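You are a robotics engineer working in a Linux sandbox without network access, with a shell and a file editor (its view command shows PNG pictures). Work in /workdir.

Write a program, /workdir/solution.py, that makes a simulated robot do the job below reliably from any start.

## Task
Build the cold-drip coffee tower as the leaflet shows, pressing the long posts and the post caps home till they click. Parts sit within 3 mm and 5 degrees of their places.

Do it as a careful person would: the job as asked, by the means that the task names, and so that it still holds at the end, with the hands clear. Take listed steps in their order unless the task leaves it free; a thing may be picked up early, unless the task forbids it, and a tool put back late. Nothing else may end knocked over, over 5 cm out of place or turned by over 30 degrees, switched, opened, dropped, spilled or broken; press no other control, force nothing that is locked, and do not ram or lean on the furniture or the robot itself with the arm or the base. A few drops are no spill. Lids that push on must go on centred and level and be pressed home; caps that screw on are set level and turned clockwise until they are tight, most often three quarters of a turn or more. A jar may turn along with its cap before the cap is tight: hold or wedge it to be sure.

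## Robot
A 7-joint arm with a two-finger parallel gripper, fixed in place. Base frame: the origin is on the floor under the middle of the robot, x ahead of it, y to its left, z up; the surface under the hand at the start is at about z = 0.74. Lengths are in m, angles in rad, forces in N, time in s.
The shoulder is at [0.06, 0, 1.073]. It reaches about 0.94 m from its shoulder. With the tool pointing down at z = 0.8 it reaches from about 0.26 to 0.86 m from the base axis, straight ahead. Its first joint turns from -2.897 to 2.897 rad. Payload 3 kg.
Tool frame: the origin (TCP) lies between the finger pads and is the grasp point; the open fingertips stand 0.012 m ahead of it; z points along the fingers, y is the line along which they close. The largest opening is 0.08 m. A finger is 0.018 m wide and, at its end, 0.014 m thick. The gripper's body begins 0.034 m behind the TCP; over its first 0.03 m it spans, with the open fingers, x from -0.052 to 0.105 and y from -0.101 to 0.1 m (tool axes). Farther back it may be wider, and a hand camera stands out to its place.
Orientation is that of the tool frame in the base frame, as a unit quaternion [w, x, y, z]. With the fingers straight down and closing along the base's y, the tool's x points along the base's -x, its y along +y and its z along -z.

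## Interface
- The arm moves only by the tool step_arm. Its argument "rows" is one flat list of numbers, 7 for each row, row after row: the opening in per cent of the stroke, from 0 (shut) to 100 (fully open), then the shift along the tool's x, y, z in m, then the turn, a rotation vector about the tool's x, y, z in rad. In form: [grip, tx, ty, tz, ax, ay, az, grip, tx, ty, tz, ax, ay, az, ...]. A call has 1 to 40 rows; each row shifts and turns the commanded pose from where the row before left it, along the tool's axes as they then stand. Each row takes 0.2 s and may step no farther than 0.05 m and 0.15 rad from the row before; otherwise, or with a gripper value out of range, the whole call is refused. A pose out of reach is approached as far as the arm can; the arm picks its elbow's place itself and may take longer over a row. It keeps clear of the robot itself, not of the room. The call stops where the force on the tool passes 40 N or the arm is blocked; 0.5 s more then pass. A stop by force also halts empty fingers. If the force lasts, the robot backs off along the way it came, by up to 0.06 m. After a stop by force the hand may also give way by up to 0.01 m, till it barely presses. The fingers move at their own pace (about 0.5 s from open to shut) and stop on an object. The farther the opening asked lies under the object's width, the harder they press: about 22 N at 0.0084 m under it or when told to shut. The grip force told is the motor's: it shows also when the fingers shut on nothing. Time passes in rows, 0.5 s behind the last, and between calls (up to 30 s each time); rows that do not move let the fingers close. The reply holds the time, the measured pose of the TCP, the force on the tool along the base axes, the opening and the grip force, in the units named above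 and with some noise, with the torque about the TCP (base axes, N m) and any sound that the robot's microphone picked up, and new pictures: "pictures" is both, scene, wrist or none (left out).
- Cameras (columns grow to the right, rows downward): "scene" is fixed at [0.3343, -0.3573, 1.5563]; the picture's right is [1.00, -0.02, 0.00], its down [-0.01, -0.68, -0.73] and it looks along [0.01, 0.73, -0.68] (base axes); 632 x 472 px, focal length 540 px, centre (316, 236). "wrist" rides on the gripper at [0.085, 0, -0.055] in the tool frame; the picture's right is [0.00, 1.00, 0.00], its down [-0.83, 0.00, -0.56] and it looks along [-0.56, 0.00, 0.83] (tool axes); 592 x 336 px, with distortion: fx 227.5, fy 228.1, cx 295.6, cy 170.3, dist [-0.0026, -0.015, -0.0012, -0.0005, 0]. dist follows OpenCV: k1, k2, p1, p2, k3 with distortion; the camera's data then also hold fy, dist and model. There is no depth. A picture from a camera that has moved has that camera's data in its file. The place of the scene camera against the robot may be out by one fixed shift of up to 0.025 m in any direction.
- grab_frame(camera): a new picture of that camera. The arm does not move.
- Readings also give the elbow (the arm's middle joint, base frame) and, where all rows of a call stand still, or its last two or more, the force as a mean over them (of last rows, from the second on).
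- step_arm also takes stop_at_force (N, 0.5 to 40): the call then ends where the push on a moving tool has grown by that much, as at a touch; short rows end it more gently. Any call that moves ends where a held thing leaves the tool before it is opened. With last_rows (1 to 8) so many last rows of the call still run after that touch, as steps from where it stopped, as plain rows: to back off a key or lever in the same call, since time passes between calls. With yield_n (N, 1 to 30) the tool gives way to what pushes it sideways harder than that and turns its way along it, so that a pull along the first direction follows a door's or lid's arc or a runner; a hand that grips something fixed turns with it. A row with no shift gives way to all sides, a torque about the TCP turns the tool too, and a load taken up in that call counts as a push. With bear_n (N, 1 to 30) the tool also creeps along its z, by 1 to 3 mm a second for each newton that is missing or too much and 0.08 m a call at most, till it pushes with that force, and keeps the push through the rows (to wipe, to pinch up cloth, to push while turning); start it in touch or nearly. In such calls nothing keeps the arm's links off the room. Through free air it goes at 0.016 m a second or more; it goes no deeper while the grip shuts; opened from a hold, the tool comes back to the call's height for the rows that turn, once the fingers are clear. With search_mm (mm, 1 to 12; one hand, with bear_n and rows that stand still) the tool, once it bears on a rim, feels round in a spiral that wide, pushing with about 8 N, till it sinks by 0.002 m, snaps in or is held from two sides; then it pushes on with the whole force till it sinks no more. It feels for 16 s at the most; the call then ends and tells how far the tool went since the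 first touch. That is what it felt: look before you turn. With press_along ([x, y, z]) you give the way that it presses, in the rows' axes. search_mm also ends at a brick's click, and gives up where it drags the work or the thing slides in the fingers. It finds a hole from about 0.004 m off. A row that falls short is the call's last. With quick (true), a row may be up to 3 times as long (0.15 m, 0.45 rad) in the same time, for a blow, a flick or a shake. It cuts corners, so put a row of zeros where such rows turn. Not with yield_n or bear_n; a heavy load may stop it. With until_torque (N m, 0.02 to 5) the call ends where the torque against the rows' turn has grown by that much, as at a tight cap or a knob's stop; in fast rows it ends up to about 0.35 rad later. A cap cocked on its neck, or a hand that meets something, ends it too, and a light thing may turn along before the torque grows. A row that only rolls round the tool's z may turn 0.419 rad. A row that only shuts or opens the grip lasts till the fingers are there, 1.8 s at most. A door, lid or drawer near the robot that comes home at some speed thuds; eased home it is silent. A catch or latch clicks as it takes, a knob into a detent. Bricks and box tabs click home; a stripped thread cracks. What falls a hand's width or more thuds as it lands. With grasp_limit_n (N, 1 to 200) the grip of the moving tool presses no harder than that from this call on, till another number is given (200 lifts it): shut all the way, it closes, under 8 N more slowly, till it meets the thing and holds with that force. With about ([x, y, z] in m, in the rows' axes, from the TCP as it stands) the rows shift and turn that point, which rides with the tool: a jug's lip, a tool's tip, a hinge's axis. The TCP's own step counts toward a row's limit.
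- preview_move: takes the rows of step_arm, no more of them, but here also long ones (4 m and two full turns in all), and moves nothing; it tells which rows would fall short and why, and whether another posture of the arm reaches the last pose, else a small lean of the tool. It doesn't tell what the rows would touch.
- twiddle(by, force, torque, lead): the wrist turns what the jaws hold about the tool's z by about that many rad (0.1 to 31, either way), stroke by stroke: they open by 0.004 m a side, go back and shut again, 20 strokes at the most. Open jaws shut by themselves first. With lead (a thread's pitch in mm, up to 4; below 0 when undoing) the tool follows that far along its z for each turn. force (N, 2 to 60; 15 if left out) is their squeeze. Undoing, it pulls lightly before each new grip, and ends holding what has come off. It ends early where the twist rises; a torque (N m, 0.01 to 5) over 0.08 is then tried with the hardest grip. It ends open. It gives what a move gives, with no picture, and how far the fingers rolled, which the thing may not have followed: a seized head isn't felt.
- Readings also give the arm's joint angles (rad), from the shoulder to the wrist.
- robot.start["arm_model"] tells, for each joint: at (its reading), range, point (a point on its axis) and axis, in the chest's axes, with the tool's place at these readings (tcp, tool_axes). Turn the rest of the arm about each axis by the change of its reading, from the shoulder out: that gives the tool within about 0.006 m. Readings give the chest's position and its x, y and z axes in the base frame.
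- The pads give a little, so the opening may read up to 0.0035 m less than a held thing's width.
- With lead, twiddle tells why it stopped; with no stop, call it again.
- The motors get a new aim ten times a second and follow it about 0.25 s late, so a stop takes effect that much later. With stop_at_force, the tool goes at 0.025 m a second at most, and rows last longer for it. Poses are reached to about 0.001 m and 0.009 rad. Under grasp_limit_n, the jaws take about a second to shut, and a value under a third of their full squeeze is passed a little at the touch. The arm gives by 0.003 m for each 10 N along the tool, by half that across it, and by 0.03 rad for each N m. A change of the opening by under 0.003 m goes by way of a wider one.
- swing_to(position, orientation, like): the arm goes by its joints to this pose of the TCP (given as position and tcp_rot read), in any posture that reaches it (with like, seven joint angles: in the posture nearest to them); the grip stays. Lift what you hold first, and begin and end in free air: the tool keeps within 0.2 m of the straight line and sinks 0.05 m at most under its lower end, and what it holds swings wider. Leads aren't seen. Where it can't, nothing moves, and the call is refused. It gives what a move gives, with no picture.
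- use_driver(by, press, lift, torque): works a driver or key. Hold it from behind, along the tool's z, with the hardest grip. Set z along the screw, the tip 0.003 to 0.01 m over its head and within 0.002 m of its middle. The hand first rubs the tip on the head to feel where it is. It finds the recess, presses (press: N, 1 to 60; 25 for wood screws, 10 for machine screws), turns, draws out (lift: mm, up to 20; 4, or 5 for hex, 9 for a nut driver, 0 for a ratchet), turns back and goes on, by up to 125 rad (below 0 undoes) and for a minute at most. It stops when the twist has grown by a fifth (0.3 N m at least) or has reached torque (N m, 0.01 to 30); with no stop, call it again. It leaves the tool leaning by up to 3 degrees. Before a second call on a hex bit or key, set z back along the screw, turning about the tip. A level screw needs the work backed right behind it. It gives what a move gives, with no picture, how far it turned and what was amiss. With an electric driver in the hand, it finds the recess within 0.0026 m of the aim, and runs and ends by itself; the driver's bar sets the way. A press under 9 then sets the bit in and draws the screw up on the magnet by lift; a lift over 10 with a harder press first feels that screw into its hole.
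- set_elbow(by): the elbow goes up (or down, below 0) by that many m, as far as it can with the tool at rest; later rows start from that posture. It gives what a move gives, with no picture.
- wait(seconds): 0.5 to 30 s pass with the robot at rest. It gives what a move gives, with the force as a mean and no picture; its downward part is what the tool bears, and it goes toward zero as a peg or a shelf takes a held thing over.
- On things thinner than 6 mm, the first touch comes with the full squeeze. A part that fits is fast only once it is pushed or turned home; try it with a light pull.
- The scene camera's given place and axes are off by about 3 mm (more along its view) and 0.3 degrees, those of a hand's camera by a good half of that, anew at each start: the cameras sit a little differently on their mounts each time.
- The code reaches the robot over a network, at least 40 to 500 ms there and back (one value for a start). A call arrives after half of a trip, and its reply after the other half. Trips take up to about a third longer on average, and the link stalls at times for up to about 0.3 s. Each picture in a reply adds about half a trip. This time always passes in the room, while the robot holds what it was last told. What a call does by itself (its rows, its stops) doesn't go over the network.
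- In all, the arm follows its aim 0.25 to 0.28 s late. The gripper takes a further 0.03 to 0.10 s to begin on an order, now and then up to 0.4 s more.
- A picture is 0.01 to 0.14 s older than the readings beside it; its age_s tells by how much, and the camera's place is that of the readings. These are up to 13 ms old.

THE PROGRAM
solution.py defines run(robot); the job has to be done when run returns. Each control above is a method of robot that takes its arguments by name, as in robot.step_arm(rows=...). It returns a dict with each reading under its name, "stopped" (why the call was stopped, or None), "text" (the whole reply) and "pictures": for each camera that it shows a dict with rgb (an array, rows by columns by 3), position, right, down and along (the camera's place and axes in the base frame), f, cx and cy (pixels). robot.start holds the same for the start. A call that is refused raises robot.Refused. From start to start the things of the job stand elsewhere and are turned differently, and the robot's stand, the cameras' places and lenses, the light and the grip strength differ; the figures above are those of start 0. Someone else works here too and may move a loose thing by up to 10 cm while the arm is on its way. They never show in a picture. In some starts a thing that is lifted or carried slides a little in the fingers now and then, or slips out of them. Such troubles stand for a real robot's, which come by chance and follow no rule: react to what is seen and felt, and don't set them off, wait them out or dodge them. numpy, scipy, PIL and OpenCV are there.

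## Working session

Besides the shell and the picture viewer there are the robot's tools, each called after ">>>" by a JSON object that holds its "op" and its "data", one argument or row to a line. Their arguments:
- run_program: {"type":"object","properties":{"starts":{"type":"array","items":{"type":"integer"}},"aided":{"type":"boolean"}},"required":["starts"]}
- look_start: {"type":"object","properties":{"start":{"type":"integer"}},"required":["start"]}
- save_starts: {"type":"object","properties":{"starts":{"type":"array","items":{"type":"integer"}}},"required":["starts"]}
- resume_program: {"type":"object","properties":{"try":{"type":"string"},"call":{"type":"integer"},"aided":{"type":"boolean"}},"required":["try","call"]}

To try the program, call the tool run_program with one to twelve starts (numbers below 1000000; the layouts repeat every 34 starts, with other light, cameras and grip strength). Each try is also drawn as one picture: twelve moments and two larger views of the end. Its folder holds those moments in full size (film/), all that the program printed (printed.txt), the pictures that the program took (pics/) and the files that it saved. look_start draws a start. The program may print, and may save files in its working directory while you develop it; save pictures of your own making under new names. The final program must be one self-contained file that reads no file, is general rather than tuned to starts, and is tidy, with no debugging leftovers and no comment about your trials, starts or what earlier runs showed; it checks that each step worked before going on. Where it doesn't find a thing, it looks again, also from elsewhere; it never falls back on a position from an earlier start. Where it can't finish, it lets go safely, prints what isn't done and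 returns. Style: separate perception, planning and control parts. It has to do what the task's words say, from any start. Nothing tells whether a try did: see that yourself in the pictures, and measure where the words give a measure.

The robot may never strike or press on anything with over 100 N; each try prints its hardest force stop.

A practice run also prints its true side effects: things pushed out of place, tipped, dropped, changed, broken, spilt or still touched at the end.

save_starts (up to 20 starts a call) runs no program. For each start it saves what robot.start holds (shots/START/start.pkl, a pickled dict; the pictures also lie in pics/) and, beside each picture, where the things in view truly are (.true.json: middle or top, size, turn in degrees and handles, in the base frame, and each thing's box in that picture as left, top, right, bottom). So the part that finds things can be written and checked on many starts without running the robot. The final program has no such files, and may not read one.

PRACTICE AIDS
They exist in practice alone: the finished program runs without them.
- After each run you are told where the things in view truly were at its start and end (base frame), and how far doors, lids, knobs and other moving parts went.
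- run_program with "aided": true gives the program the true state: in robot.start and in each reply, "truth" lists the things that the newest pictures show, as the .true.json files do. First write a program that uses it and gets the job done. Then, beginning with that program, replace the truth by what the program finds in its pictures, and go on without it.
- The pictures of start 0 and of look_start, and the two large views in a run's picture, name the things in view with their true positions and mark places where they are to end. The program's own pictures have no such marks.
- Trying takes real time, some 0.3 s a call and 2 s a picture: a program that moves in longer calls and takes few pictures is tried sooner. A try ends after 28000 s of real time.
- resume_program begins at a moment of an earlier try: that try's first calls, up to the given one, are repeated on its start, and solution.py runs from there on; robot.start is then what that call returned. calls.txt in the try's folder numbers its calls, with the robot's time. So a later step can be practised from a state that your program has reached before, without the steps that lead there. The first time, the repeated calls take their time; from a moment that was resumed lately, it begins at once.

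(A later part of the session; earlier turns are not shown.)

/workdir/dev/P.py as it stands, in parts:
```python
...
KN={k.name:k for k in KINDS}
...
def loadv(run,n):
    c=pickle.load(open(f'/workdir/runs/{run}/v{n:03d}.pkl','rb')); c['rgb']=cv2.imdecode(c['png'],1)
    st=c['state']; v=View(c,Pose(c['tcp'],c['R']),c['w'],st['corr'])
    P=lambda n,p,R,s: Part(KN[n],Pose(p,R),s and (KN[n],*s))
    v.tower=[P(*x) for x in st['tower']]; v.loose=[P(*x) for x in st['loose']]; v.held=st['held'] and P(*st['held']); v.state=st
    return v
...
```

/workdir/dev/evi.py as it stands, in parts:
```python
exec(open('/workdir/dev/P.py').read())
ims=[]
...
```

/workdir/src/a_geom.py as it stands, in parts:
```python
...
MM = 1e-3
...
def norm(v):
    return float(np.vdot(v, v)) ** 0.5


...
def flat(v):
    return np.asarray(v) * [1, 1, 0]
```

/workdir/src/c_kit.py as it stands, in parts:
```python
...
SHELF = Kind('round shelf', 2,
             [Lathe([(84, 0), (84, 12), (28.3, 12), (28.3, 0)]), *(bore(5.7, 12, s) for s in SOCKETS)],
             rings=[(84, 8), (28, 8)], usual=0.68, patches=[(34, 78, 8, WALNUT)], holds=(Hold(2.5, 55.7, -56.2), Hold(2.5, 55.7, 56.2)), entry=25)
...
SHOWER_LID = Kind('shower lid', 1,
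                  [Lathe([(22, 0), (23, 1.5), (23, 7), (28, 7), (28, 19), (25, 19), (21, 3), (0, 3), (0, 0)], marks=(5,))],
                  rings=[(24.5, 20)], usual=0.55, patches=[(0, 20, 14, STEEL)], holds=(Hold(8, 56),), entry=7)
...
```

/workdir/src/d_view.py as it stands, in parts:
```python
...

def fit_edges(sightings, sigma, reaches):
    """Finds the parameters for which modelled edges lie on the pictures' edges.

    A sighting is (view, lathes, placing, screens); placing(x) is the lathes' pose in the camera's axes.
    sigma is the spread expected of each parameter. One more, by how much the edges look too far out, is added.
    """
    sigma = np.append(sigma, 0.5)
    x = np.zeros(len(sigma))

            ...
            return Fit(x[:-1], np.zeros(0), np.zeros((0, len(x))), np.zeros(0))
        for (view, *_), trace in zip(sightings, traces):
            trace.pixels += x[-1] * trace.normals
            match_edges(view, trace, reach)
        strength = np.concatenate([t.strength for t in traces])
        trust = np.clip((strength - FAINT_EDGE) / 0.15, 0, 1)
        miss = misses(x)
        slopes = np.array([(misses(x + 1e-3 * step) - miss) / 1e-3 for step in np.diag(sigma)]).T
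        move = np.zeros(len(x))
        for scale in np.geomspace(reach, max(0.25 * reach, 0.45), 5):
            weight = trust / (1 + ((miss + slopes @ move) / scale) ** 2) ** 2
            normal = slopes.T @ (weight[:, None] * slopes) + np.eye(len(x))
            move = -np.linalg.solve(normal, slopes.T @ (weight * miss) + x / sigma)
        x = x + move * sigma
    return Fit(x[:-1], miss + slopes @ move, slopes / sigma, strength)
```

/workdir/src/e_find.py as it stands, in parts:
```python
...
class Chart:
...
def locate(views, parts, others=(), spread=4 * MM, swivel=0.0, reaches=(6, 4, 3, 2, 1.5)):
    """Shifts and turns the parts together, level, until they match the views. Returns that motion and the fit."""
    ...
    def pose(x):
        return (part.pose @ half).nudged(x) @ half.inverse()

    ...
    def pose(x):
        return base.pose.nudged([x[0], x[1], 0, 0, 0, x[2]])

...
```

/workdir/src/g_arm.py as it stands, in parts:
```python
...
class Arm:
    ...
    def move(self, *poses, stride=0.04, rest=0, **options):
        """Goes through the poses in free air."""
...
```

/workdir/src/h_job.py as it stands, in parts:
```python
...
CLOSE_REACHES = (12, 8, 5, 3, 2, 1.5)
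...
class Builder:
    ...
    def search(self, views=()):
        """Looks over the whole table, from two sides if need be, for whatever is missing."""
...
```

View /workdir/view/a.png

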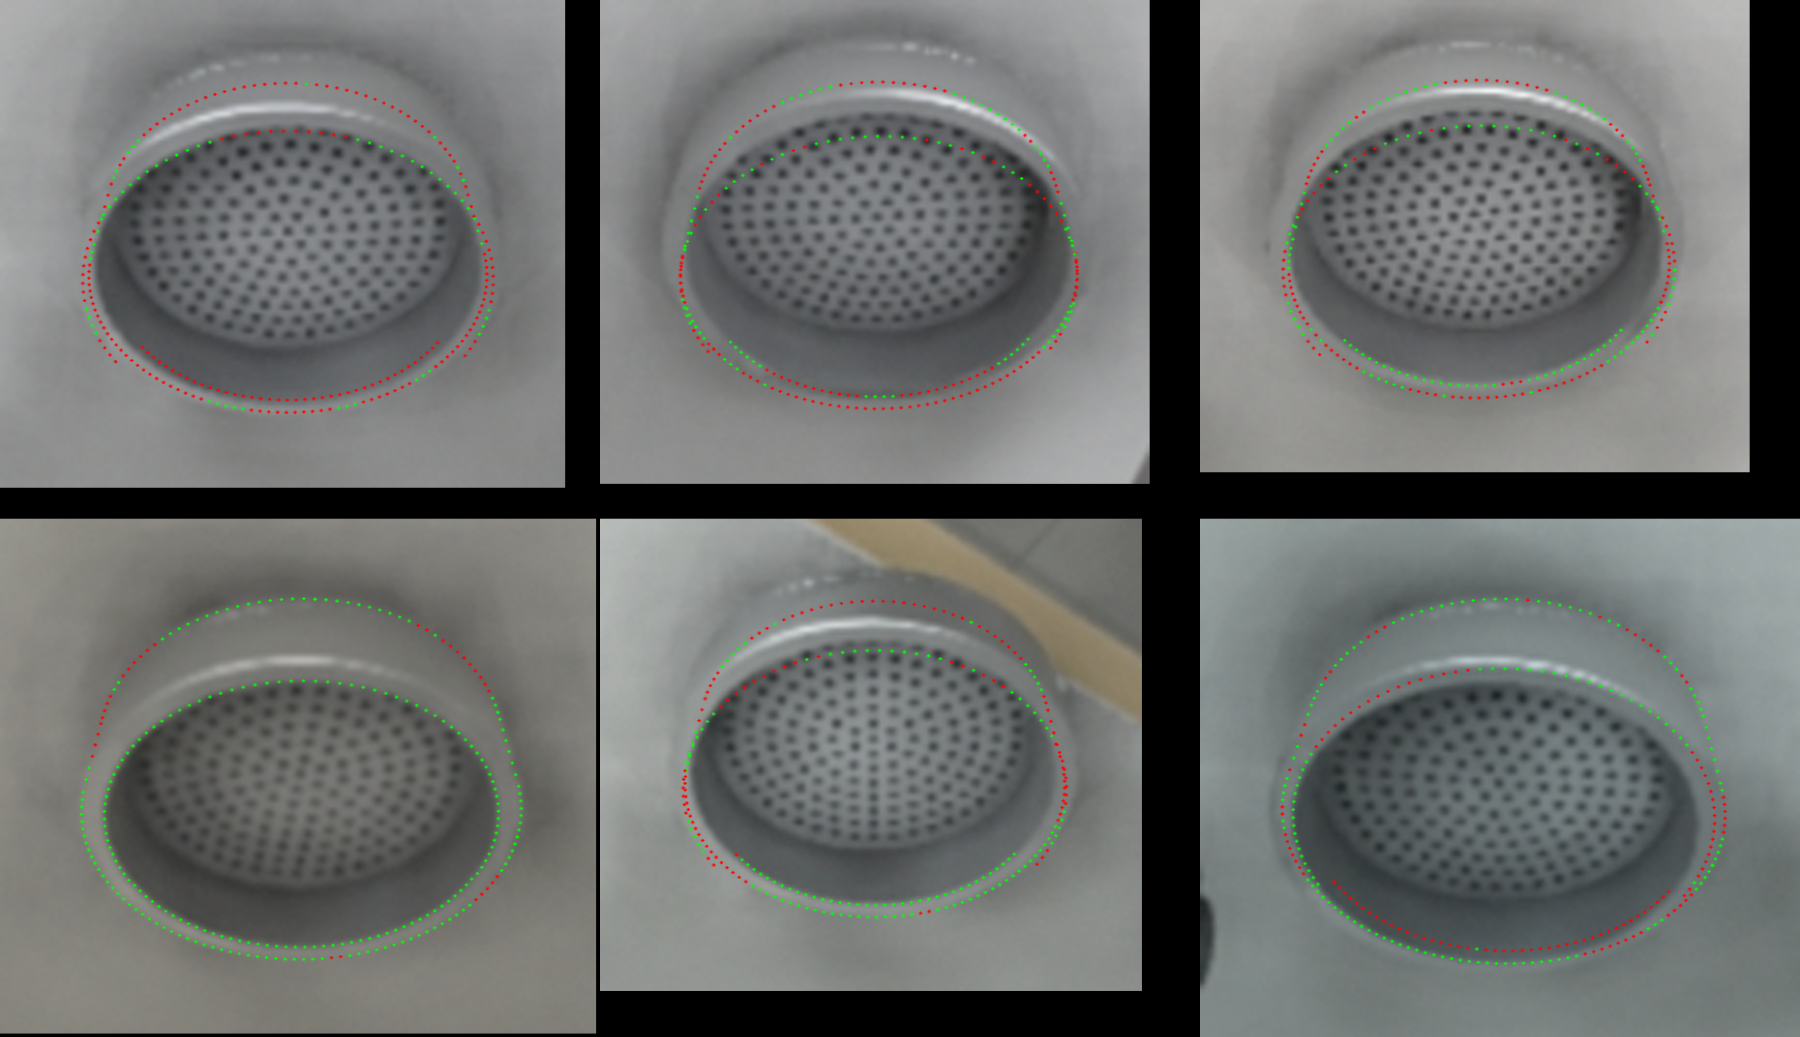

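```bash
cd /workdir; cat > dev/looks.py <<'E'
exec(open('/workdir/dev/P.py').read())
import re,glob,collections
src=open('/workdir/src/d_view.py').read(); src=src[src.index('def fit_edges'):]
def variant(subs):
    s=src
    for a,b in subs: assert a in s,a; s=s.replace(a,b)
    exec(s,globals())
cases=[]
for f in sorted(glob.glob('runs/03[34]*/log.txt')):
    L=open(f).read().splitlines()
    for i,l in enumerate(L[:-1]):
        m=re.match(r'TAKE (.*?) call.* at \[([^\]]*)\] lean 0 ',l); n=re.search(r'v(\d+) locate '+(m.group(1) if m else '#'),' '.join(L[i+1:i+3]))
        if m and n: cases.append((f.split('/')[1],int(n.group(1)),KN[m.group(1)],np.array(m.group(2).split(),float)*MM))
cases=[c for i,c in enumerate(cases) if c[2] is SHOWER_LID or i%3==int(sys.argv[1])]
V=[loadv(r,n) for r,n,_,_ in cases]
A="        move = np.zeros(len(x))\n"
for name,subs in (('old',[]),('freeze',[(A,"        slopes[:, -1] *= reach <= 3\n"+A)]),('freeze2',[(A,"        slopes[:, -1] *= reach <= 2\n"+A)]),('clip',[("        x = x + move * sigma\n","        move[-1] = np.clip(move[-1], -2 - x[-1]/.5, 2 - x[-1]/.5)\n        x = x + move * sigma\n")])):
    variant(subs); S=collections.defaultdict(list)
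    for (r,n,k,at),v in zip(cases,V):
        p=min([p for p in v.loose if p.kind is k],key=lambda p:norm(flat(p.pose.p-at)))
        m,f=locate([v],[p],v.tower+v.loose,4*MM,.03*(k is SHELF),CLOSE_REACHES); S[k.name].append((f.support,norm(f.x[:2])*1e3))
    print(name)
    for k in sorted(S): a=np.array(S[k]); print('  ',k,len(a),np.sort(a[:,0])[:4],'mean %.2f'%a[:,0].mean(),'shift',np.sort(a[:,1])[-3:].round(1))
E
OMP_NUM_THREADS=1 python dev/looks.py 0
```

```text
old
   filter disc 5 [0.7  0.74 0.79 0.81] mean 0.78 shift [0.8 0.9 1.4]
   flask lid 5 [0.82 0.9  0.91 0.92] mean 0.89 shift [0.7 0.7 1.5]
   funnel lid 7 [0.95 0.99 1.   1.  ] mean 0.99 shift [0.7 0.8 0.9]
   glass carafe 3 [0.88 0.89 0.9 ] mean 0.89 shift [0.5 0.6 0.8]
   grounds cylinder 3 [0.87 0.89 0.94] mean 0.90 shift [0.7 0.8 0.8]
   long post 18 [0.79 0.79 0.8  0.8 ] mean 0.89 shift [0.6 0.7 0.8]
   post cap 20 [0.71 0.89 0.94 0.96] mean 0.97 shift [1. 1. 1.]
   round shelf 14 [0.73 0.76 0.77 0.78] mean 0.81 shift [1.  1.  1.1]
   short post 18 [0.78 0.82 0.82 0.83] mean 0.87 shift [1.  1.1 1.2]
   shower lid 19 [0.34 0.36 0.4  0.44] mean 0.64 shift [2.  2.9 3.9]
   valve needle 5 [0.71 0.72 0.76 0.77] mean 0.76 shift [0.8 0.8 1. ]
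   water flask 5 [0.87 0.89 0.91 0.92] mean 0.90 shift [0.9 1.  1.4]
freeze
   filter disc 5 [0.71 0.74 0.79 0.81] mean 0.78 shift [0.8 0.9 1.4]
   flask lid 5 [0.83 0.9  0.91 0.92] mean 0.89 shift [0.7 0.7 1.5]
   funnel lid 7 [0.95 0.99 1.   1.  ] mean 0.99 shift [0.7 0.8 0.9]
   glass carafe 3 [0.88 0.89 0.9 ] mean 0.89 shift [0.5 0.6 0.8]
   grounds cylinder 3 [0.87 0.89 0.94] mean 0.90 shift [0.7 0.8 0.8]
   long post 18 [0.79 0.79 0.8  0.8 ] mean 0.89 shift [0.6 0.7 0.9]
   post cap 20 [0.71 0.91 0.94 0.96] mean 0.97 shift [1. 1. 1.]
   round shelf 14 [0.73 0.76 0.77 0.78] mean 0.81 shift [1.  1.  1.1]
   short post 18 [0.77 0.82 0.82 0.83] mean 0.87 shift [0.9 1.1 1.2]
   shower lid 19 [0.69 0.82 0.83 0.84] mean 0.88 shift [2.  2.  2.1]
   valve needle 5 [0.7  0.72 0.77 0.78] mean 0.76 shift [0.8 0.8 1. ]
   water flask 5 [0.87 0.89 0.91 0.91] mean 0.90 shift [0.9 1.  1.4]
freeze2
   filter disc 5 [0.7  0.72 0.79 0.82] mean 0.77 shift [0.8 0.9 1.3]
   flask lid 5 [0.83 0.9  0.91 0.92] mean 0.89 shift [0.7 0.7 1.5]
   funnel lid 7 [0.95 0.99 1.   1.  ] mean 0.99 shift [0.7 0.8 0.9]
   glass carafe 3 [0.87 0.89 0.9 ] mean 0.89 shift [0.5 0.6 0.8]
   grounds cylinder 3 [0.87 0.89 0.94] mean 0.90 shift [0.7 0.8 0.8]
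   long post 18 [0.79 0.79 0.8  0.81] mean 0.89 shift [0.6 0.7 0.9]
   post cap 20 [0.71 0.93 0.94 0.96] mean 0.97 shift [1. 1. 1.]
   round shelf 14 [0.73 0.77 0.77 0.78] mean 0.81 shift [1.  1.  1.1]
   short post 18 [0.77 0.82 0.83 0.83] mean 0.87 shift [0.9 1.1 1.2]
   shower lid 19 [0.69 0.82 0.83 0.83] mean 0.87 shift [2.  2.  2.1]
   valve needle 5 [0.73 0.74 0.76 0.78] mean 0.77 shift [0.8 0.8 1. ]
   water flask 5 [0.87 0.9  0.91 0.91] mean 0.91 shift [0.9 1.  1.4]
clip
   filter disc 5 [0.7  0.74 0.79 0.81] mean 0.78 shift [0.8 0.9 1.4]
   flask lid 5 [0.82 0.9  0.91 0.92] mean 0.89 shift [0.7 0.7 1.5]
   funnel lid 7 [0.95 0.99 1.   1.  ] mean 0.99 shift [0.7 0.8 0.9]
   glass carafe 3 [0.88 0.89 0.9 ] mean 0.89 shift [0.5 0.6 0.8]
   grounds cylinder 3 [0.87 0.89 0.94] mean 0.90 shift [0.7 0.8 0.8]
   long post 18 [0.79 0.79 0.8  0.8 ] mean 0.89 shift [0.6 0.7 0.8]
   post cap 20 [0.71 0.89 0.94 0.96] mean 0.97 shift [1. 1. 1.]
   round shelf 14 [0.76 0.76 0.77 0.78] mean 0.81 shift [1.  1.  1.1]
   short post 18 [0.78 0.82 0.82 0.83] mean 0.87 shift [1.  1.1 1.2]
   shower lid 19 [0.31 0.41 0.45 0.49] mean 0.78 shift [2.  2.5 4.6]
   valve needle 5 [0.71 0.72 0.76 0.77] mean 0.76 shift [0.8 0.8 1. ]
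   water flask 5 [0.87 0.89 0.91 0.92] mean 0.90 shift [0.9 1.  1.4]
```

```bash
cd /workdir; ls; wc -l src/*.py; cat dev/mk.sh; cat dev/ed.py
```

```text
dev
pics
runs
shots
solution.py
src
src_026
src_031
start0
view
   119 src/a_geom.py
    85 src/b_shape.py
   187 src/c_kit.py
   188 src/d_view.py
   510 src/e_find.py
   565 src/f_plan.py
   146 src/g_arm.py
   482 src/h_job.py
  2282 total
#!/bin/bash
cd /workdir; cat src/*.py dev/debug.py $@ > solution.py; python -c "import solution" && echo built
def sub(f, a, b, n=1):
    f='/workdir/src/'+f; s=open(f).read(); assert s.count(a)>=1, (f,a); open(f,'w').write(s.replace(a,b) if n==0 else s.replace(a,b,n))
def between(f, a, z, b):
    f='/workdir/src/'+f; s=open(f).read(); i=s.index(a); j=s.index(z,i) if z else len(s); open(f,'w').write(s[:i]+b+s[j:])
```

```bash
cd /workdir; cat src/a_geom.py src/b_shape.py src/c_kit.py
```

```text
"""Builds the cold-drip coffee tower in the order of its leaflet.

Sections: geometry, the kit, perception, planning, control, the job.
"""
from contextlib import suppress
from copy import copy
from dataclasses import dataclass, replace
from functools import cached_property, lru_cache
from itertools import chain, combinations, product

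import cv2
import numpy as np
from scipy import ndimage
from scipy.spatial import KDTree
from scipy.spatial.distance import cdist
from scipy.spatial.transform import Rotation

# ============================================================== geometry

MM = 1e-3
DEG = np.pi / 180
UP = np.array([0.0, 0.0, 1.0])


def rotation(vector):
    return cv2.Rodrigues(np.asarray(vector, float))[0]


def turn_of(matrix):
    return Rotation.from_matrix(matrix).as_rotvec()


def norm(v):
    return float(np.vdot(v, v)) ** 0.5


def unit(v):
    v = np.asarray(v, float)
    return v / (max(norm(v), 1e-12) if v.ndim == 1 else np.linalg.norm(v, axis=-1, keepdims=True).clip(1e-12))


def cross(a, b):
    return np.array([a[1] * b[2] - a[2] * b[1], a[2] * b[0] - a[0] * b[2], a[0] * b[1] - a[1] * b[0]])


def wrap(angle, period=2 * np.pi):
    return (angle + period / 2) % period - period / 2


def heading(angle):
    return np.array([np.cos(angle), np.sin(angle), 0.0])


def swing_between(a, b):
    """The least rotation that takes the unit vector a to b."""
    axis = np.cross(a, b)
    return rotation(unit(axis) * np.arctan2(norm(axis), a @ b))


class Pose:
    """A rigid placement: rotation matrix R and origin p."""

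    def __init__(self, p=(0, 0, 0), R=None):
        self.p = np.array(p, float)
        self.R = np.eye(3) if R is None else np.array(R, float)

    def __matmul__(self, other):
        return Pose(self.R @ other.p + self.p, self.R @ other.R)

    def __call__(self, points):
        return np.asarray(points) @ self.R.T + self.p

    def inverse(self):
        return Pose(-self.R.T @ self.p, self.R.T)

    def shifted(self, by):
        return Pose(self.p + by, self.R)

    def nudged(self, six):
        """Shifted and turned in its own axes."""
        return self @ Pose(six[:3], rotation(six[3:6]))

    @property
    def axis(self):
        return self.R[:, 2]

    @property
    def yaw(self):
        return float(np.arctan2(self.R[1, 0], self.R[0, 0]))

    @property
    def lean(self):
        return float(np.arctan2(np.hypot(self.R[0, 2], self.R[1, 2]), self.R[2, 2]))


def standing(point, yaw=0.0):
    return Pose(point, rotation(UP * yaw))


def pointing(point, axis):
    return Pose(point, swing_between(UP, unit(axis + 1e-9 * heading(0))))


def hand_down(yaw, pitch=0.0):
    """The tool pointing down, its camera looking toward yaw; a pitch above zero swings the fingers that way."""
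    cy, sy, cp, sp = np.cos(yaw), np.sin(yaw), np.cos(pitch), np.sin(pitch)
    return np.array([[-cy * cp, -sy, cy * sp], [-sy * cp, cy, sy * sp], [-sp, 0, -cp]])


def between(a, b, share):
    return Pose(a.p + share * (b.p - a.p), a.R @ rotation(share * turn_of(a.R.T @ b.R)))


def at_height(pose, z):
    return pose.shifted((z - pose.p[2]) * UP)


def flat(v):
    return np.asarray(v) * [1, 1, 0]


# ============================================================== the kit

class Lathe:
    """A solid of revolution. Its section is a closed polygon of (radius, height) corners in mm, counter-clockwise.

    Its edges in a picture are its silhouettes and the rings at the corners listed in marks.
    """

    def __init__(self, section, marks=(), centre=(0, 0, 0), clear=False, hollow=False):
        self.corners = np.array(section, float) * MM
        self.marks, self.clear, self.hollow = marks, clear, hollow
        self.centre = np.array(centre, float) * MM
        sides = np.roll(self.corners, -1, 0) - self.corners
        self.normals = unit(np.c_[sides[:, 1], -sides[:, 0]])
        self.low, self.high = self.corners[:, 1].min(), self.corners[:, 1].max()
        self.radius = self.corners[:, 0].max()
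        self.cell = 0.25 * MM
        cells = np.round((self.corners - [0, self.low]) / self.cell).astype(np.int32) + [0, 4]
        filled = np.zeros((cells[:, 1].max() + 5, cells[:, 0].max() + 5), np.uint8)
        self.filled = cv2.erode(cv2.fillPoly(filled, [cells], 1), np.ones((3, 3), np.uint8)) > 0

    def hides(self, points, eye):
        """Which of the points lie behind this solid, seen from the eye."""
        if self.clear or self.hollow:
            return np.zeros(len(points), bool)
        start = points - self.centre
        ray = unit(eye - points)
        flat = np.maximum((ray[:, :2] ** 2).sum(1), 1e-9)
        mid = -(start[:, :2] * ray[:, :2]).sum(1) / flat
        half = np.sqrt(np.maximum(mid ** 2 - ((start[:, :2] ** 2).sum(1) - self.radius ** 2) / flat, 0))
        rise = np.where(np.abs(ray[:, 2]) < 1e-6, 1e-6, ray[:, 2])
        ends = np.sort([(self.low - start[:, 2]) / rise, (self.high - start[:, 2]) / rise], 0)
        first = np.maximum(np.maximum(mid - half, ends[0]), 0)
        last = np.minimum(np.minimum(mid + half, ends[1]), np.linalg.norm(eye - points, axis=1))
        hidden = np.zeros(len(points), bool)
        met = last > first
        along = first[met, None] + (last - first)[met, None] * np.linspace(0.02, 0.98, 24)
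        path = start[met, None] + along[..., None] * ray[met, None]
        row = np.clip((path[..., 2] - self.low) / self.cell + 4.5, 0, self.filled.shape[0] - 1).astype(int)
        col = np.clip(np.hypot(path[..., 0], path[..., 1]) / self.cell + 0.5, 0, self.filled.shape[1] - 1).astype(int)
        hidden[met] = self.filled[row, col].any(1)
        return hidden

    def edges(self, eye, spacing):
        """Points on the edges seen from the eye, their tangents and the outward directions there."""
        eye = eye - self.centre
        found = []
        for i, (r, z) in enumerate(self.corners):
            before, after = self.normals[i - 1], self.normals[i]
            r1, z1 = self.corners[(i + 1) % len(self.corners)]
            convex = before[0] * after[1] - before[1] * after[0] > 0
            if r > 0 and (i in self.marks or (convex and not self.hollow)):
                angle = np.linspace(0, 2 * np.pi, max(12, int(2 * np.pi * r / spacing)), endpoint=False)
                out = np.c_[np.cos(angle), np.sin(angle), 0 * angle]
                ring = r * out + z * UP
                facing = [((n[0] * out + n[1] * UP) * (eye - ring)).sum(1) > 0 for n in (before, after)]
                keep = facing[0] ^ facing[1]
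                if i in self.marks:
                    keep = facing[0] | facing[1] | self.clear
                both = before + after
                found.append((ring[keep], np.cross(UP, out)[keep], (both[0] * out + both[1] * UP)[keep]))
            if after[0] > 0.05 and max(r, r1) > 0 and not self.hollow:
                cosine = (r + after[1] / after[0] * (z - eye[2])) / max(np.hypot(*eye[:2]), 1e-9)
                if abs(cosine) < 1:
                    for side in (-1, 1):
                        out = heading(np.arctan2(eye[1], eye[0]) + side * np.arccos(cosine))
                        a, b = r * out + z * UP, r1 * out + z1 * UP
                        count = max(1, int(norm(np.cross(b - a, unit(eye - a))) / spacing))
                        line = a + (np.arange(count)[:, None] + 0.5) / count * (b - a)
                        found.append((line, np.tile(unit(b - a), (count, 1)),
                                      np.tile(after[0] * out + after[1] * UP, (count, 1))))
        points, tangents, outward = (np.vstack(column) for column in zip(*found))
        return points + self.centre, tangents, outward


def solid(*outer, **options):
    """A lathe that is filled up to its axis, from its outer corners, bottom to top."""
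    return Lathe([*outer, (0, outer[-1][1]), (0, outer[0][1])], **options)


def bore(radius, top, centre):
    """The mouth of a hole."""
    return Lathe([(radius + 1, top), (radius, top), (radius, top - 1)], marks=(1,), centre=centre, hollow=True)


@dataclass
class Hold:
    """Where the fingers take a part, in mm: how low on it they reach, its width there, and how far off its axis."""
    height: float
    width: float
    offset: float = 0


@dataclass(eq=False)
class Kind:
    """One sort of part. Its measures are in mm, heights counted from its foot.

    rings are circles (radius, height) that stand out in a picture from above, and
    patches are areas (inner radius, outer radius, height, tint) of a known colour.
    """
    name: str
    count: int
    lathes: list
    patches: list
    rings: list = ()
    usual: float = 0    # the score that its rings and patches usually reach
    raised: float = 0   # how far its foot stands over the table before it is used
    entry: float = 0    # how deep it sinks into its seat
    holds: tuple = ()   # for when it stands upright
    spare: tuple = ()   # more holds, for when it has fallen over

    @property
    def height(self):
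        return max(lathe.high for lathe in self.lathes)

    @property
    def radius(self):
        return max(lathe.radius for lathe in self.lathes)

    @property
    def stands(self):
        """Whether it can stand on the table by itself."""
        return self.corners[0, 0] > 8 * MM

    @property
    def tints(self):
        return {tint for *_, tint in self.patches} | ({THIN_BRASS} if self is NEEDLE else set())

    @cached_property
    def corners(self):
        return np.vstack([lathe.corners for lathe in self.lathes if not lathe.hollow])

    def hull(self, count):
        """Rings of that many points round its corners."""
        return np.array([r * heading(2 * np.pi * k / count) + z * UP for r, z in self.corners if r for k in range(count)])


# Tints against the white table: lightness, red over blue, and green over both, as logarithms.
WALNUT, CORK, BRASS, THIN_BRASS = (-1.22, 0.47, -0.04), (-0.47, 0.57, 0.05), (-0.6, 0.9, 0.25), (-0.5, 0.6, 0.18)
BLACK, STEEL, MESH = (-1.5, -0.06, -0.02), (-0.59, -0.05, -0.01), (-0.24, 0.04, 0.01)
GLASS, DEEP_GLASS, COLLAR = (-0.22, -0.05, 0.02), (-0.41, -0.04, 0.02), (-1.0, -0.04, 0.0)

SOCKETS = np.array([66 * heading(k * 120 * DEG) for k in range(3)])

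BASE = Kind('tower base', 1,
            [Lathe([(84, 3), (84, 22), (39.8, 22), (39.8, 17), (0, 17), (0, 3)]), *(bore(5.1, 22, s) for s in SOCKETS)],
            rings=[(84, 20), (39, 20)], usual=0.55, patches=[(44, 78, 20, WALNUT), (0, 34, 20, CORK)])
SHELF = Kind('round shelf', 2,
             [Lathe([(84, 0), (84, 12), (28.3, 12), (28.3, 0)]), *(bore(5.7, 12, s) for s in SOCKETS)],
             rings=[(84, 8), (28, 8)], usual=0.68, patches=[(34, 78, 8, WALNUT)], holds=(Hold(2.5, 55.7, -56.2), Hold(2.5, 55.7, 56.2)), entry=25)
LONG_POST = Kind('long post', 3,
                 [solid((3.8, 0), (5, 1.5), (5, 13), (10, 13), (10, 164), (5, 164), (5, 187), (3.3, 189))],
                 patches=[(0, 5, 45, WALNUT), (0, 5, 95, WALNUT), (0, 5, 155, WALNUT)],
                 raised=5, entry=13, holds=(Hold(165, 10),), spare=tuple(Hold(z, 20) for z in (16, 40, 65, 90, 115, 143)))
SHORT_POST = Kind('short post', 3,
                  [solid((10, 0), (10, 16), (10, 106), (5, 106), (5, 127), (3.3, 129), marks=(1,))],
                  patches=[(0, 5, 32, WALNUT), (0, 5, 82, WALNUT)],
                  raised=18, entry=13, holds=(Hold(108, 10),), spare=tuple(Hold(z, 20) for z in (4, 25, 45, 65, 86)))
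NEEDLE = Kind('valve needle', 1, [solid((0.5, 0), (3, 8), (3, 108), (8, 108), (8, 126.5), (6.5, 127.5))],
              patches=[(0, 5, 116, BRASS)], raised=4, entry=107, holds=(Hold(111, 16),),
              spare=tuple(Hold(z, 6) for z in (12, 30, 60, 88)))
CAP = Kind('post cap', 3, [solid((10, 0), (10, 17), (5.6, 22))],
           rings=[(10, 8)], usual=0.25, patches=[(0, 7, 8, BRASS)], holds=(Hold(3, 20),), entry=11)
FILTER = Kind('filter disc', 1, [solid((21, 0), (22, 1.5), (22, 5), (2.5, 5), (2.5, 45), (7, 45), (7, 57.5))],
              rings=[(22, 4), (7, 50)], usual=0.26, patches=[(8, 18, 4, MESH)], holds=(Hold(51, 14),), entry=67)
SHOWER_LID = Kind('shower lid', 1,
                  [Lathe([(22, 0), (23, 1.5), (23, 7), (28, 7), (28, 19), (25, 19), (21, 3), (0, 3), (0, 0)], marks=(5,))],
                  rings=[(24.5, 20)], usual=0.55, patches=[(0, 20, 14, STEEL)], holds=(Hold(8, 56),), entry=7)
FUNNEL_LID = Kind('funnel lid', 1, [solid((20, 0), (22, 2), (22, 8), (27.8, 8), (27.8, 19), (26.8, 20))],
                  rings=[(28, 14)], usual=0.65, patches=[(0, 23, 14, BLACK)], holds=(Hold(9, 55),), entry=8)
FLASK_LID = Kind('flask lid', 1, [solid((20, 0), (22, 2), (22, 8), (28.8, 8), (28.8, 19), (27.8, 20)), bore(4.5, 20, (0, 0, 0))],
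                 rings=[(29, 14)], usual=0.62, patches=[(7, 24, 14, WALNUT)], holds=(Hold(9, 57),), entry=8)
CARAFE = Kind('glass carafe', 1,
              [solid((36, 0), (38.8, 3), (38.8, 52), (32, 70), (25.8, 86.3), (25.8, 105), marks=(5,), clear=True)],
              rings=[(38, 4), (38.8, 50), (25, 100)], usual=0.35, patches=[(0, 30, 50, GLASS)], holds=(Hold(91, 51.6),), entry=5)
CYLINDER = Kind('grounds cylinder', 1,
                [Lathe([(34, 17.6), (34, 25.3), (27.6, 25.3), (27.6, 17.6)]),
                 solid((27.5, 25.3), (27.5, 74.6), marks=(1,), clear=True)],
                rings=[(34, 20), (27, 75)], usual=0.33, patches=[(28, 33, 20, COLLAR), (0, 20, 50, DEEP_GLASS)],
                entry=17.5, holds=(Hold(58, 55),), spare=(Hold(28, 55), Hold(43, 55)))
FLASK = Kind('water flask', 1,
             [Lathe([(34.1, 15.3), (34.1, 21), (27.5, 21), (27.5, 15.3)]),
              solid((27.7, 21), (33.5, 27), (41.2, 38), (45.7, 48), (45.5, 58), (44.1, 68), (36.4, 78), (27.2, 87.7),
                    (27.2, 104.6), marks=(8,), clear=True)],
             rings=[(34, 20), (45.7, 50), (26.5, 100)], usual=0.26, patches=[(0, 38, 50, GLASS)], holds=(Hold(90, 54.4),), entry=15.3)

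KINDS = [BASE, SHELF, LONG_POST, SHORT_POST, FLASK, CARAFE, CYLINDER,
         FUNNEL_LID, FLASK_LID, SHOWER_LID, FILTER, NEEDLE, CAP]
RACK_SLOTS = [(LONG_POST, -38, 56), (LONG_POST, 22, 56), (LONG_POST, 82, 56),
              (SHORT_POST, -56, 0), (SHORT_POST, 0, 0), (SHORT_POST, 56, 0), (NEEDLE, 109, 0)]
# The rack as upright columns (u, v, top, radius): its plate, the pins for the short posts and the boss for the needle.
RACK_TOP = np.array([*((u, 28, 18, 50) for u in np.linspace(-28, 82, 6)),
                     *((27 + u * (105 - r), 28 + v * (50 - r), 18, r) for u in (-1, 1) for v in (-1, 1) for r in (6, 20)),
                     *((u, 0, 30, 4.5) for u in (-56, 0, 56)), (109, 0, 52, 9)])
TABLE = 0.74
STROKE = 0.08
UPRIGHT = 12 * DEG


@dataclass(eq=False)
class Part:
    kind: Kind
    pose: Pose           # of its foot
    slot: tuple = None   # its place in the rack, while it stands there

    @property
    def middle(self):
        return self.pose(UP * self.kind.height / 2)

    @property
    def upright(self):
        return self.pose.lean < UPRIGHT

    @property
    def lowest(self):
        return self.pose.p[2] + (self.kind.corners @ [-np.sin(self.pose.lean), np.cos(self.pose.lean)]).min()


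def racked(rack, slots):
    return [Part(kind, rack @ Pose(np.array([u, v, kind.raised]) * MM), (kind, u, v)) for kind, u, v in slots]


@dataclass
class Step:
    """One line of the leaflet: a kind goes on the part that guides it, its foot that many mm over the table."""
    kind: Kind
    guide: Kind
    height: float
    socket: bool = False
    clicks: bool = False
    drop: float = 1.5   # how far over its seat it is let go, to settle by its own weight


LEAFLET = [*[Step(LONG_POST, BASE, 9.5, socket=True, clicks=True, drop=3)] * 3,
           Step(CARAFE, BASE, 17.2),
           Step(FUNNEL_LID, CARAFE, 114.2),
           Step(SHELF, LONG_POST, 172.5),
           Step(CYLINDER, SHELF, 166.5),
           Step(FILTER, CYLINDER, 174, drop=18),
           Step(SHOWER_LID, CYLINDER, 234.5),
           *[Step(SHORT_POST, SHELF, 184.2, socket=True)] * 3,
           Step(SHELF, SHORT_POST, 289.8),
           *[Step(CAP, SHELF, 301.5, socket=True, clicks=True, drop=0)] * 3,
           Step(FLASK, SHELF, 285.7),
           Step(FLASK_LID, FLASK, 382.3),
           Step(NEEDLE, FLASK_LID, 295)]


def steps_left(tower):
    left = list(LEAFLET)
    for part in tower[1:]:
        left.remove(next(step for step in left if step.kind is part.kind))
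    return left


def seats(step, tower):
    """The free places in the tower for the part of this step."""
    guides = [part.pose for part in tower if part.kind is step.guide]
    yaw = tower[0].pose.yaw
    if step.kind is SHELF:
        places = [np.mean([post.p for post in guides], 0)]
        yaw += np.mean([wrap(np.arctan2(*(post.p - places[0])[1::-1]) - yaw, 120 * DEG) for post in guides])
    else:
        places = guides[-1](SOCKETS * MM) if step.socket else [guides[-1].p]
    poses = [standing(flat(place) + (TABLE + step.height * MM) * UP, yaw) for place in places]
    return [pose for pose in poses if not any(part.kind is step.kind and norm(part.pose.p - pose.p) < 0.02 for part in tower)]


def sits_at(part, pose):
    return norm(part.pose.p - pose.p) < 2.7 * MM and part.pose.lean < 4 * DEG
```

```bash
cd /workdir; cat src/d_view.py
```

```text
# ============================================================== perception

class View:
    """A picture with its camera. A hand camera's view also knows the tool's pose and the fingers in it."""

    def __init__(self, picture, tool=None, opening=None, correction=np.zeros(6)):
        left, _, right = np.linalg.svd(np.array([picture['right'], picture['down'], picture['along']]).T)
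        self.given = Pose(picture['position'], left @ right)
        self.camera = self.given.nudged(correction)
        self.tool, self.opening = tool, opening
        self.focal = np.array([picture['f'], picture.get('fy', picture['f'])])
        self.middle = np.array([picture['cx'], picture['cy']])
        self.dist = np.array(picture.get('dist', np.zeros(5)), float)
        self.rgb = np.asarray(picture['rgb'])
        self.usable = np.zeros(self.rgb.shape[:2], np.uint8)
        self.usable[3:-3, 3:-3] = 1
        if tool is not None:
            self.mask_fingers()

    @cached_property
    def light(self):
        return cv2.GaussianBlur((np.float32(self.rgb) / 255) ** 1.7, (0, 0), 0.7)

    @cached_property
    def tint(self):
        """Each pixel's colour against the white of the table."""
        colours = np.float32(self.rgb[self.usable > 0])
        level = colours.sum(1)
        white = np.median(colours[level >= np.percentile(level, 75)], 0)
        ratio = np.log((cv2.GaussianBlur(np.float32(self.rgb), (0, 0), 0.8) + 1) / (white + 1))
        return (ratio @ np.array([[1 / 3, 1, -0.5], [1 / 3, 0, 1], [1 / 3, -1, -0.5]])).astype(np.float32)

    def mask_fingers(self):
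        to_camera = self.camera.inverse() @ self.tool
        pad = [(x, y, z) for x in (-10, 10) for y in (0, 16) for z in (-8, 10.5)]
        shank = [(x, y, z) for x in (-12, 12) for y, z in ((8, -4), (17, -4), (12, -22), (29, -22), (12, -40), (29, -40))]
        for side in (-1, 1):
            for piece in (pad, shank):
                corners = (np.array(piece) * MM + [0, self.opening / 2, 0]) * [1, side, 1]
                hull = cv2.convexHull(self.pixels(to_camera(corners)).round().astype(np.int32))
                cv2.fillConvexPoly(self.usable, hull, 0)

    def pixels(self, q):
        """Pixels of points given in the camera's axes. Points far outside the field land outside the picture."""
        xy = q[..., :2] / np.maximum(q[..., 2:], 1e-3)
        x, y = xy[..., 0], xy[..., 1]
        r = np.minimum(x * x + y * y, 3.0)
        k1, k2, p1, p2, k3 = self.dist
        gain = 1 + r * (k1 + r * (k2 + r * k3))
        inside = x * x + y * y < 3.0
        bent = np.stack([x * gain + inside * (2 * p1 * x * y + p2 * (r + 2 * x * x)),
                         y * gain + inside * (2 * p2 * x * y + p1 * (r + 2 * y * y))], -1)
        return bent * self.focal + self.middle

    def project(self, points):
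        return self.pixels(self.camera.inverse()(points))

    def rays(self, pixels):
        matrix = np.array([[self.focal[0], 0, self.middle[0]], [0, self.focal[1], self.middle[1]], [0, 0, 1]])
        xy = cv2.undistortPoints(np.array(pixels, float).reshape(-1, 1, 2), matrix, self.dist)[:, 0]
        return unit(np.c_[xy, np.ones(len(xy))] @ self.camera.R.T)

    def sees(self, pixels):
        return sample(self.usable, pixels, cv2.INTER_NEAREST) > 0


def sample(image, pixels, how=cv2.INTER_LINEAR):
    """The image's values at an array of pixels of any shape."""
    flat = np.clip(pixels.reshape(-1, 2), -1e4, 1e4).astype(np.float32)
    count = len(flat)
    grid = np.resize(flat, (count // 1024 + 1, 1024, 2)) if count else np.zeros((1, 1, 2), np.float32)
    values = cv2.remap(image, grid, None, how)
    return values.reshape(-1, *image.shape[2:])[:count].reshape(*pixels.shape[:-1], *image.shape[2:])


@dataclass
class Trace:
    """A shape's expected edge points in one view, and where the picture has an edge near each."""
    points: np.ndarray
    normals: np.ndarray
    pixels: np.ndarray
    found: np.ndarray = None
    strength: np.ndarray = None


def outline(view, lathes, in_camera, screens=(), gap=2.5):
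    """The visible edge points of lathes that have the given pose in the camera's axes.

    screens are pairs (lathes, pose in the camera's axes) of other things that may stand in front.
    """
    eye = in_camera.inverse().p
    spacing = gap * max(norm(eye - lathes[0].centre - UP * lathes[0].high / 2), 0.06) / view.focal[0]
    points, tangents, outward = (np.vstack(c) for c in zip(*(lathe.edges(eye, spacing) for lathe in lathes)))
    keep = view.sees(view.pixels(in_camera(points)))
    for lathe in lathes:
        keep[keep] = ~lathe.hides(points[keep], eye)
    for others, pose in screens:
        there = pose.inverse()
        for lathe in others:
            keep[keep] = ~lathe.hides((there @ in_camera)(points[keep]), there.p)
    points, tangents, outward = points[keep], tangents[keep], outward[keep]
    pixels = view.pixels(in_camera(points))
    along = unit(view.pixels(in_camera(points + 1e-4 * tangents)) - pixels)
    normals = np.c_[along[:, 1], -along[:, 0]]
    flip = ((view.pixels(in_camera(points + 1e-4 * outward)) - pixels) * normals).sum(1) < 0
    normals[flip] *= -1
    keep = view.sees(pixels + 2 * normals) & view.sees(pixels - 2 * normals)
    return Trace(points[keep], normals[keep], pixels[keep])


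def match_edges(view, trace, reach):
    """Finds the clearest edge across each point of the trace, within reach pixels."""
    steps = np.arange(-reach - 1.5, reach + 1.51, 0.5)
    along = trace.normals[:, ::-1] * [1, -1]
    spots = trace.pixels[:, None] + steps[:, None] * trace.normals[:, None]
    profile = sum(sample(view.light, spots + k * along[:, None], cv2.INTER_CUBIC) for k in (-0.8, 0.8)) / 2
    level = 1.2 * (np.maximum(profile.mean(1, keepdims=True), 0) + 0.03) ** 0.7
    slope = np.linalg.norm((profile[:, 4:] - profile[:, :-4]) / level, axis=2)
    slope *= view.sees(spots[:, 4:]) & view.sees(spots[:, :-4])
    middle, offsets = slope[:, 1:-1], steps[3:-3]
    peak = (middle >= slope[:, :-2]) & (middle > slope[:, 2:]) & (slope[:, :-2] > 0) & (slope[:, 2:] > 0)
    best = np.argmax(peak * np.sqrt(middle) * np.exp(-0.5 * (offsets / reach) ** 2), 1)
    rows = np.arange(len(best))
    a, b, c = (slope[rows, best + k] for k in range(3))
    offset = offsets[best] + 0.25 * (a - c) / np.minimum(a - 2 * b + c, -1e-9) * peak[rows, best]
    trace.found = trace.pixels + offset[:, None] * trace.normals
    trace.strength = b * peak[rows, best]


FAINT_EDGE = 0.035


@dataclass
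class Fit:
    """The parameters found, and for each edge point: its miss in pixels, how that changes with each, and the edge's strength."""
    x: np.ndarray
    miss: np.ndarray
    slopes: np.ndarray
    strength: np.ndarray

    @property
    def count(self):
        return len(self.miss)

    @property
    def support(self):
        """The share of the points that lie on an edge."""
        return np.sum((np.abs(self.miss) < 1.0) & (self.strength > FAINT_EDGE)) / max(self.count, 1)

    def witnesses(self, shift):
        """How many more points speak for the fit than against it, of those that this shift would move."""
        moved = np.clip((np.abs(self.slopes[:, :3] @ shift) - 0.15) / 0.4, 0, 1)
        return moved @ (np.exp(-(self.miss ** 2)) * np.clip((self.strength - 0.02) / 0.1, 0, 1) - 0.3)


def fit_edges(sightings, sigma, reaches):
    """Finds the parameters for which modelled edges lie on the pictures' edges.

    A sighting is (view, lathes, placing, screens); placing(x) is the lathes' pose in the camera's axes.
    sigma is the spread expected of each parameter. One more, by how much the edges look too far out, is added.
    """
    sigma = np.append(sigma, 0.5)
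    x = np.zeros(len(sigma))

    def misses(x):
        return np.concatenate([((view.pixels(placing(x[:-1])(t.points)) - t.found) * t.normals).sum(1) + x[-1]
                               for (view, _, placing, _), t in zip(sightings, traces)])

    for reach in reaches:
        traces = [outline(view, lathes, placing(x[:-1]), screens) for view, lathes, placing, screens in sightings]
        if sum(len(t.points) for t in traces) < 8:
            return Fit(x[:-1], np.zeros(0), np.zeros((0, len(x))), np.zeros(0))
        for (view, *_), trace in zip(sightings, traces):
            trace.pixels += x[-1] * trace.normals
            match_edges(view, trace, reach)
        strength = np.concatenate([t.strength for t in traces])
        trust = np.clip((strength - FAINT_EDGE) / 0.15, 0, 1)
        miss = misses(x)
        slopes = np.array([(misses(x + 1e-3 * step) - miss) / 1e-3 for step in np.diag(sigma)]).T
        move = np.zeros(len(x))
        for scale in np.geomspace(reach, max(0.25 * reach, 0.45), 5):
            weight = trust / (1 + ((miss + slopes @ move) / scale) ** 2) ** 2
            normal = slopes.T @ (weight[:, None] * slopes) + np.eye(len(x))
            move = -np.linalg.solve(normal, slopes.T @ (weight * miss) + x / sigma)
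        x = x + move * sigma
    return Fit(x[:-1], miss + slopes @ move, slopes / sigma, strength)
```

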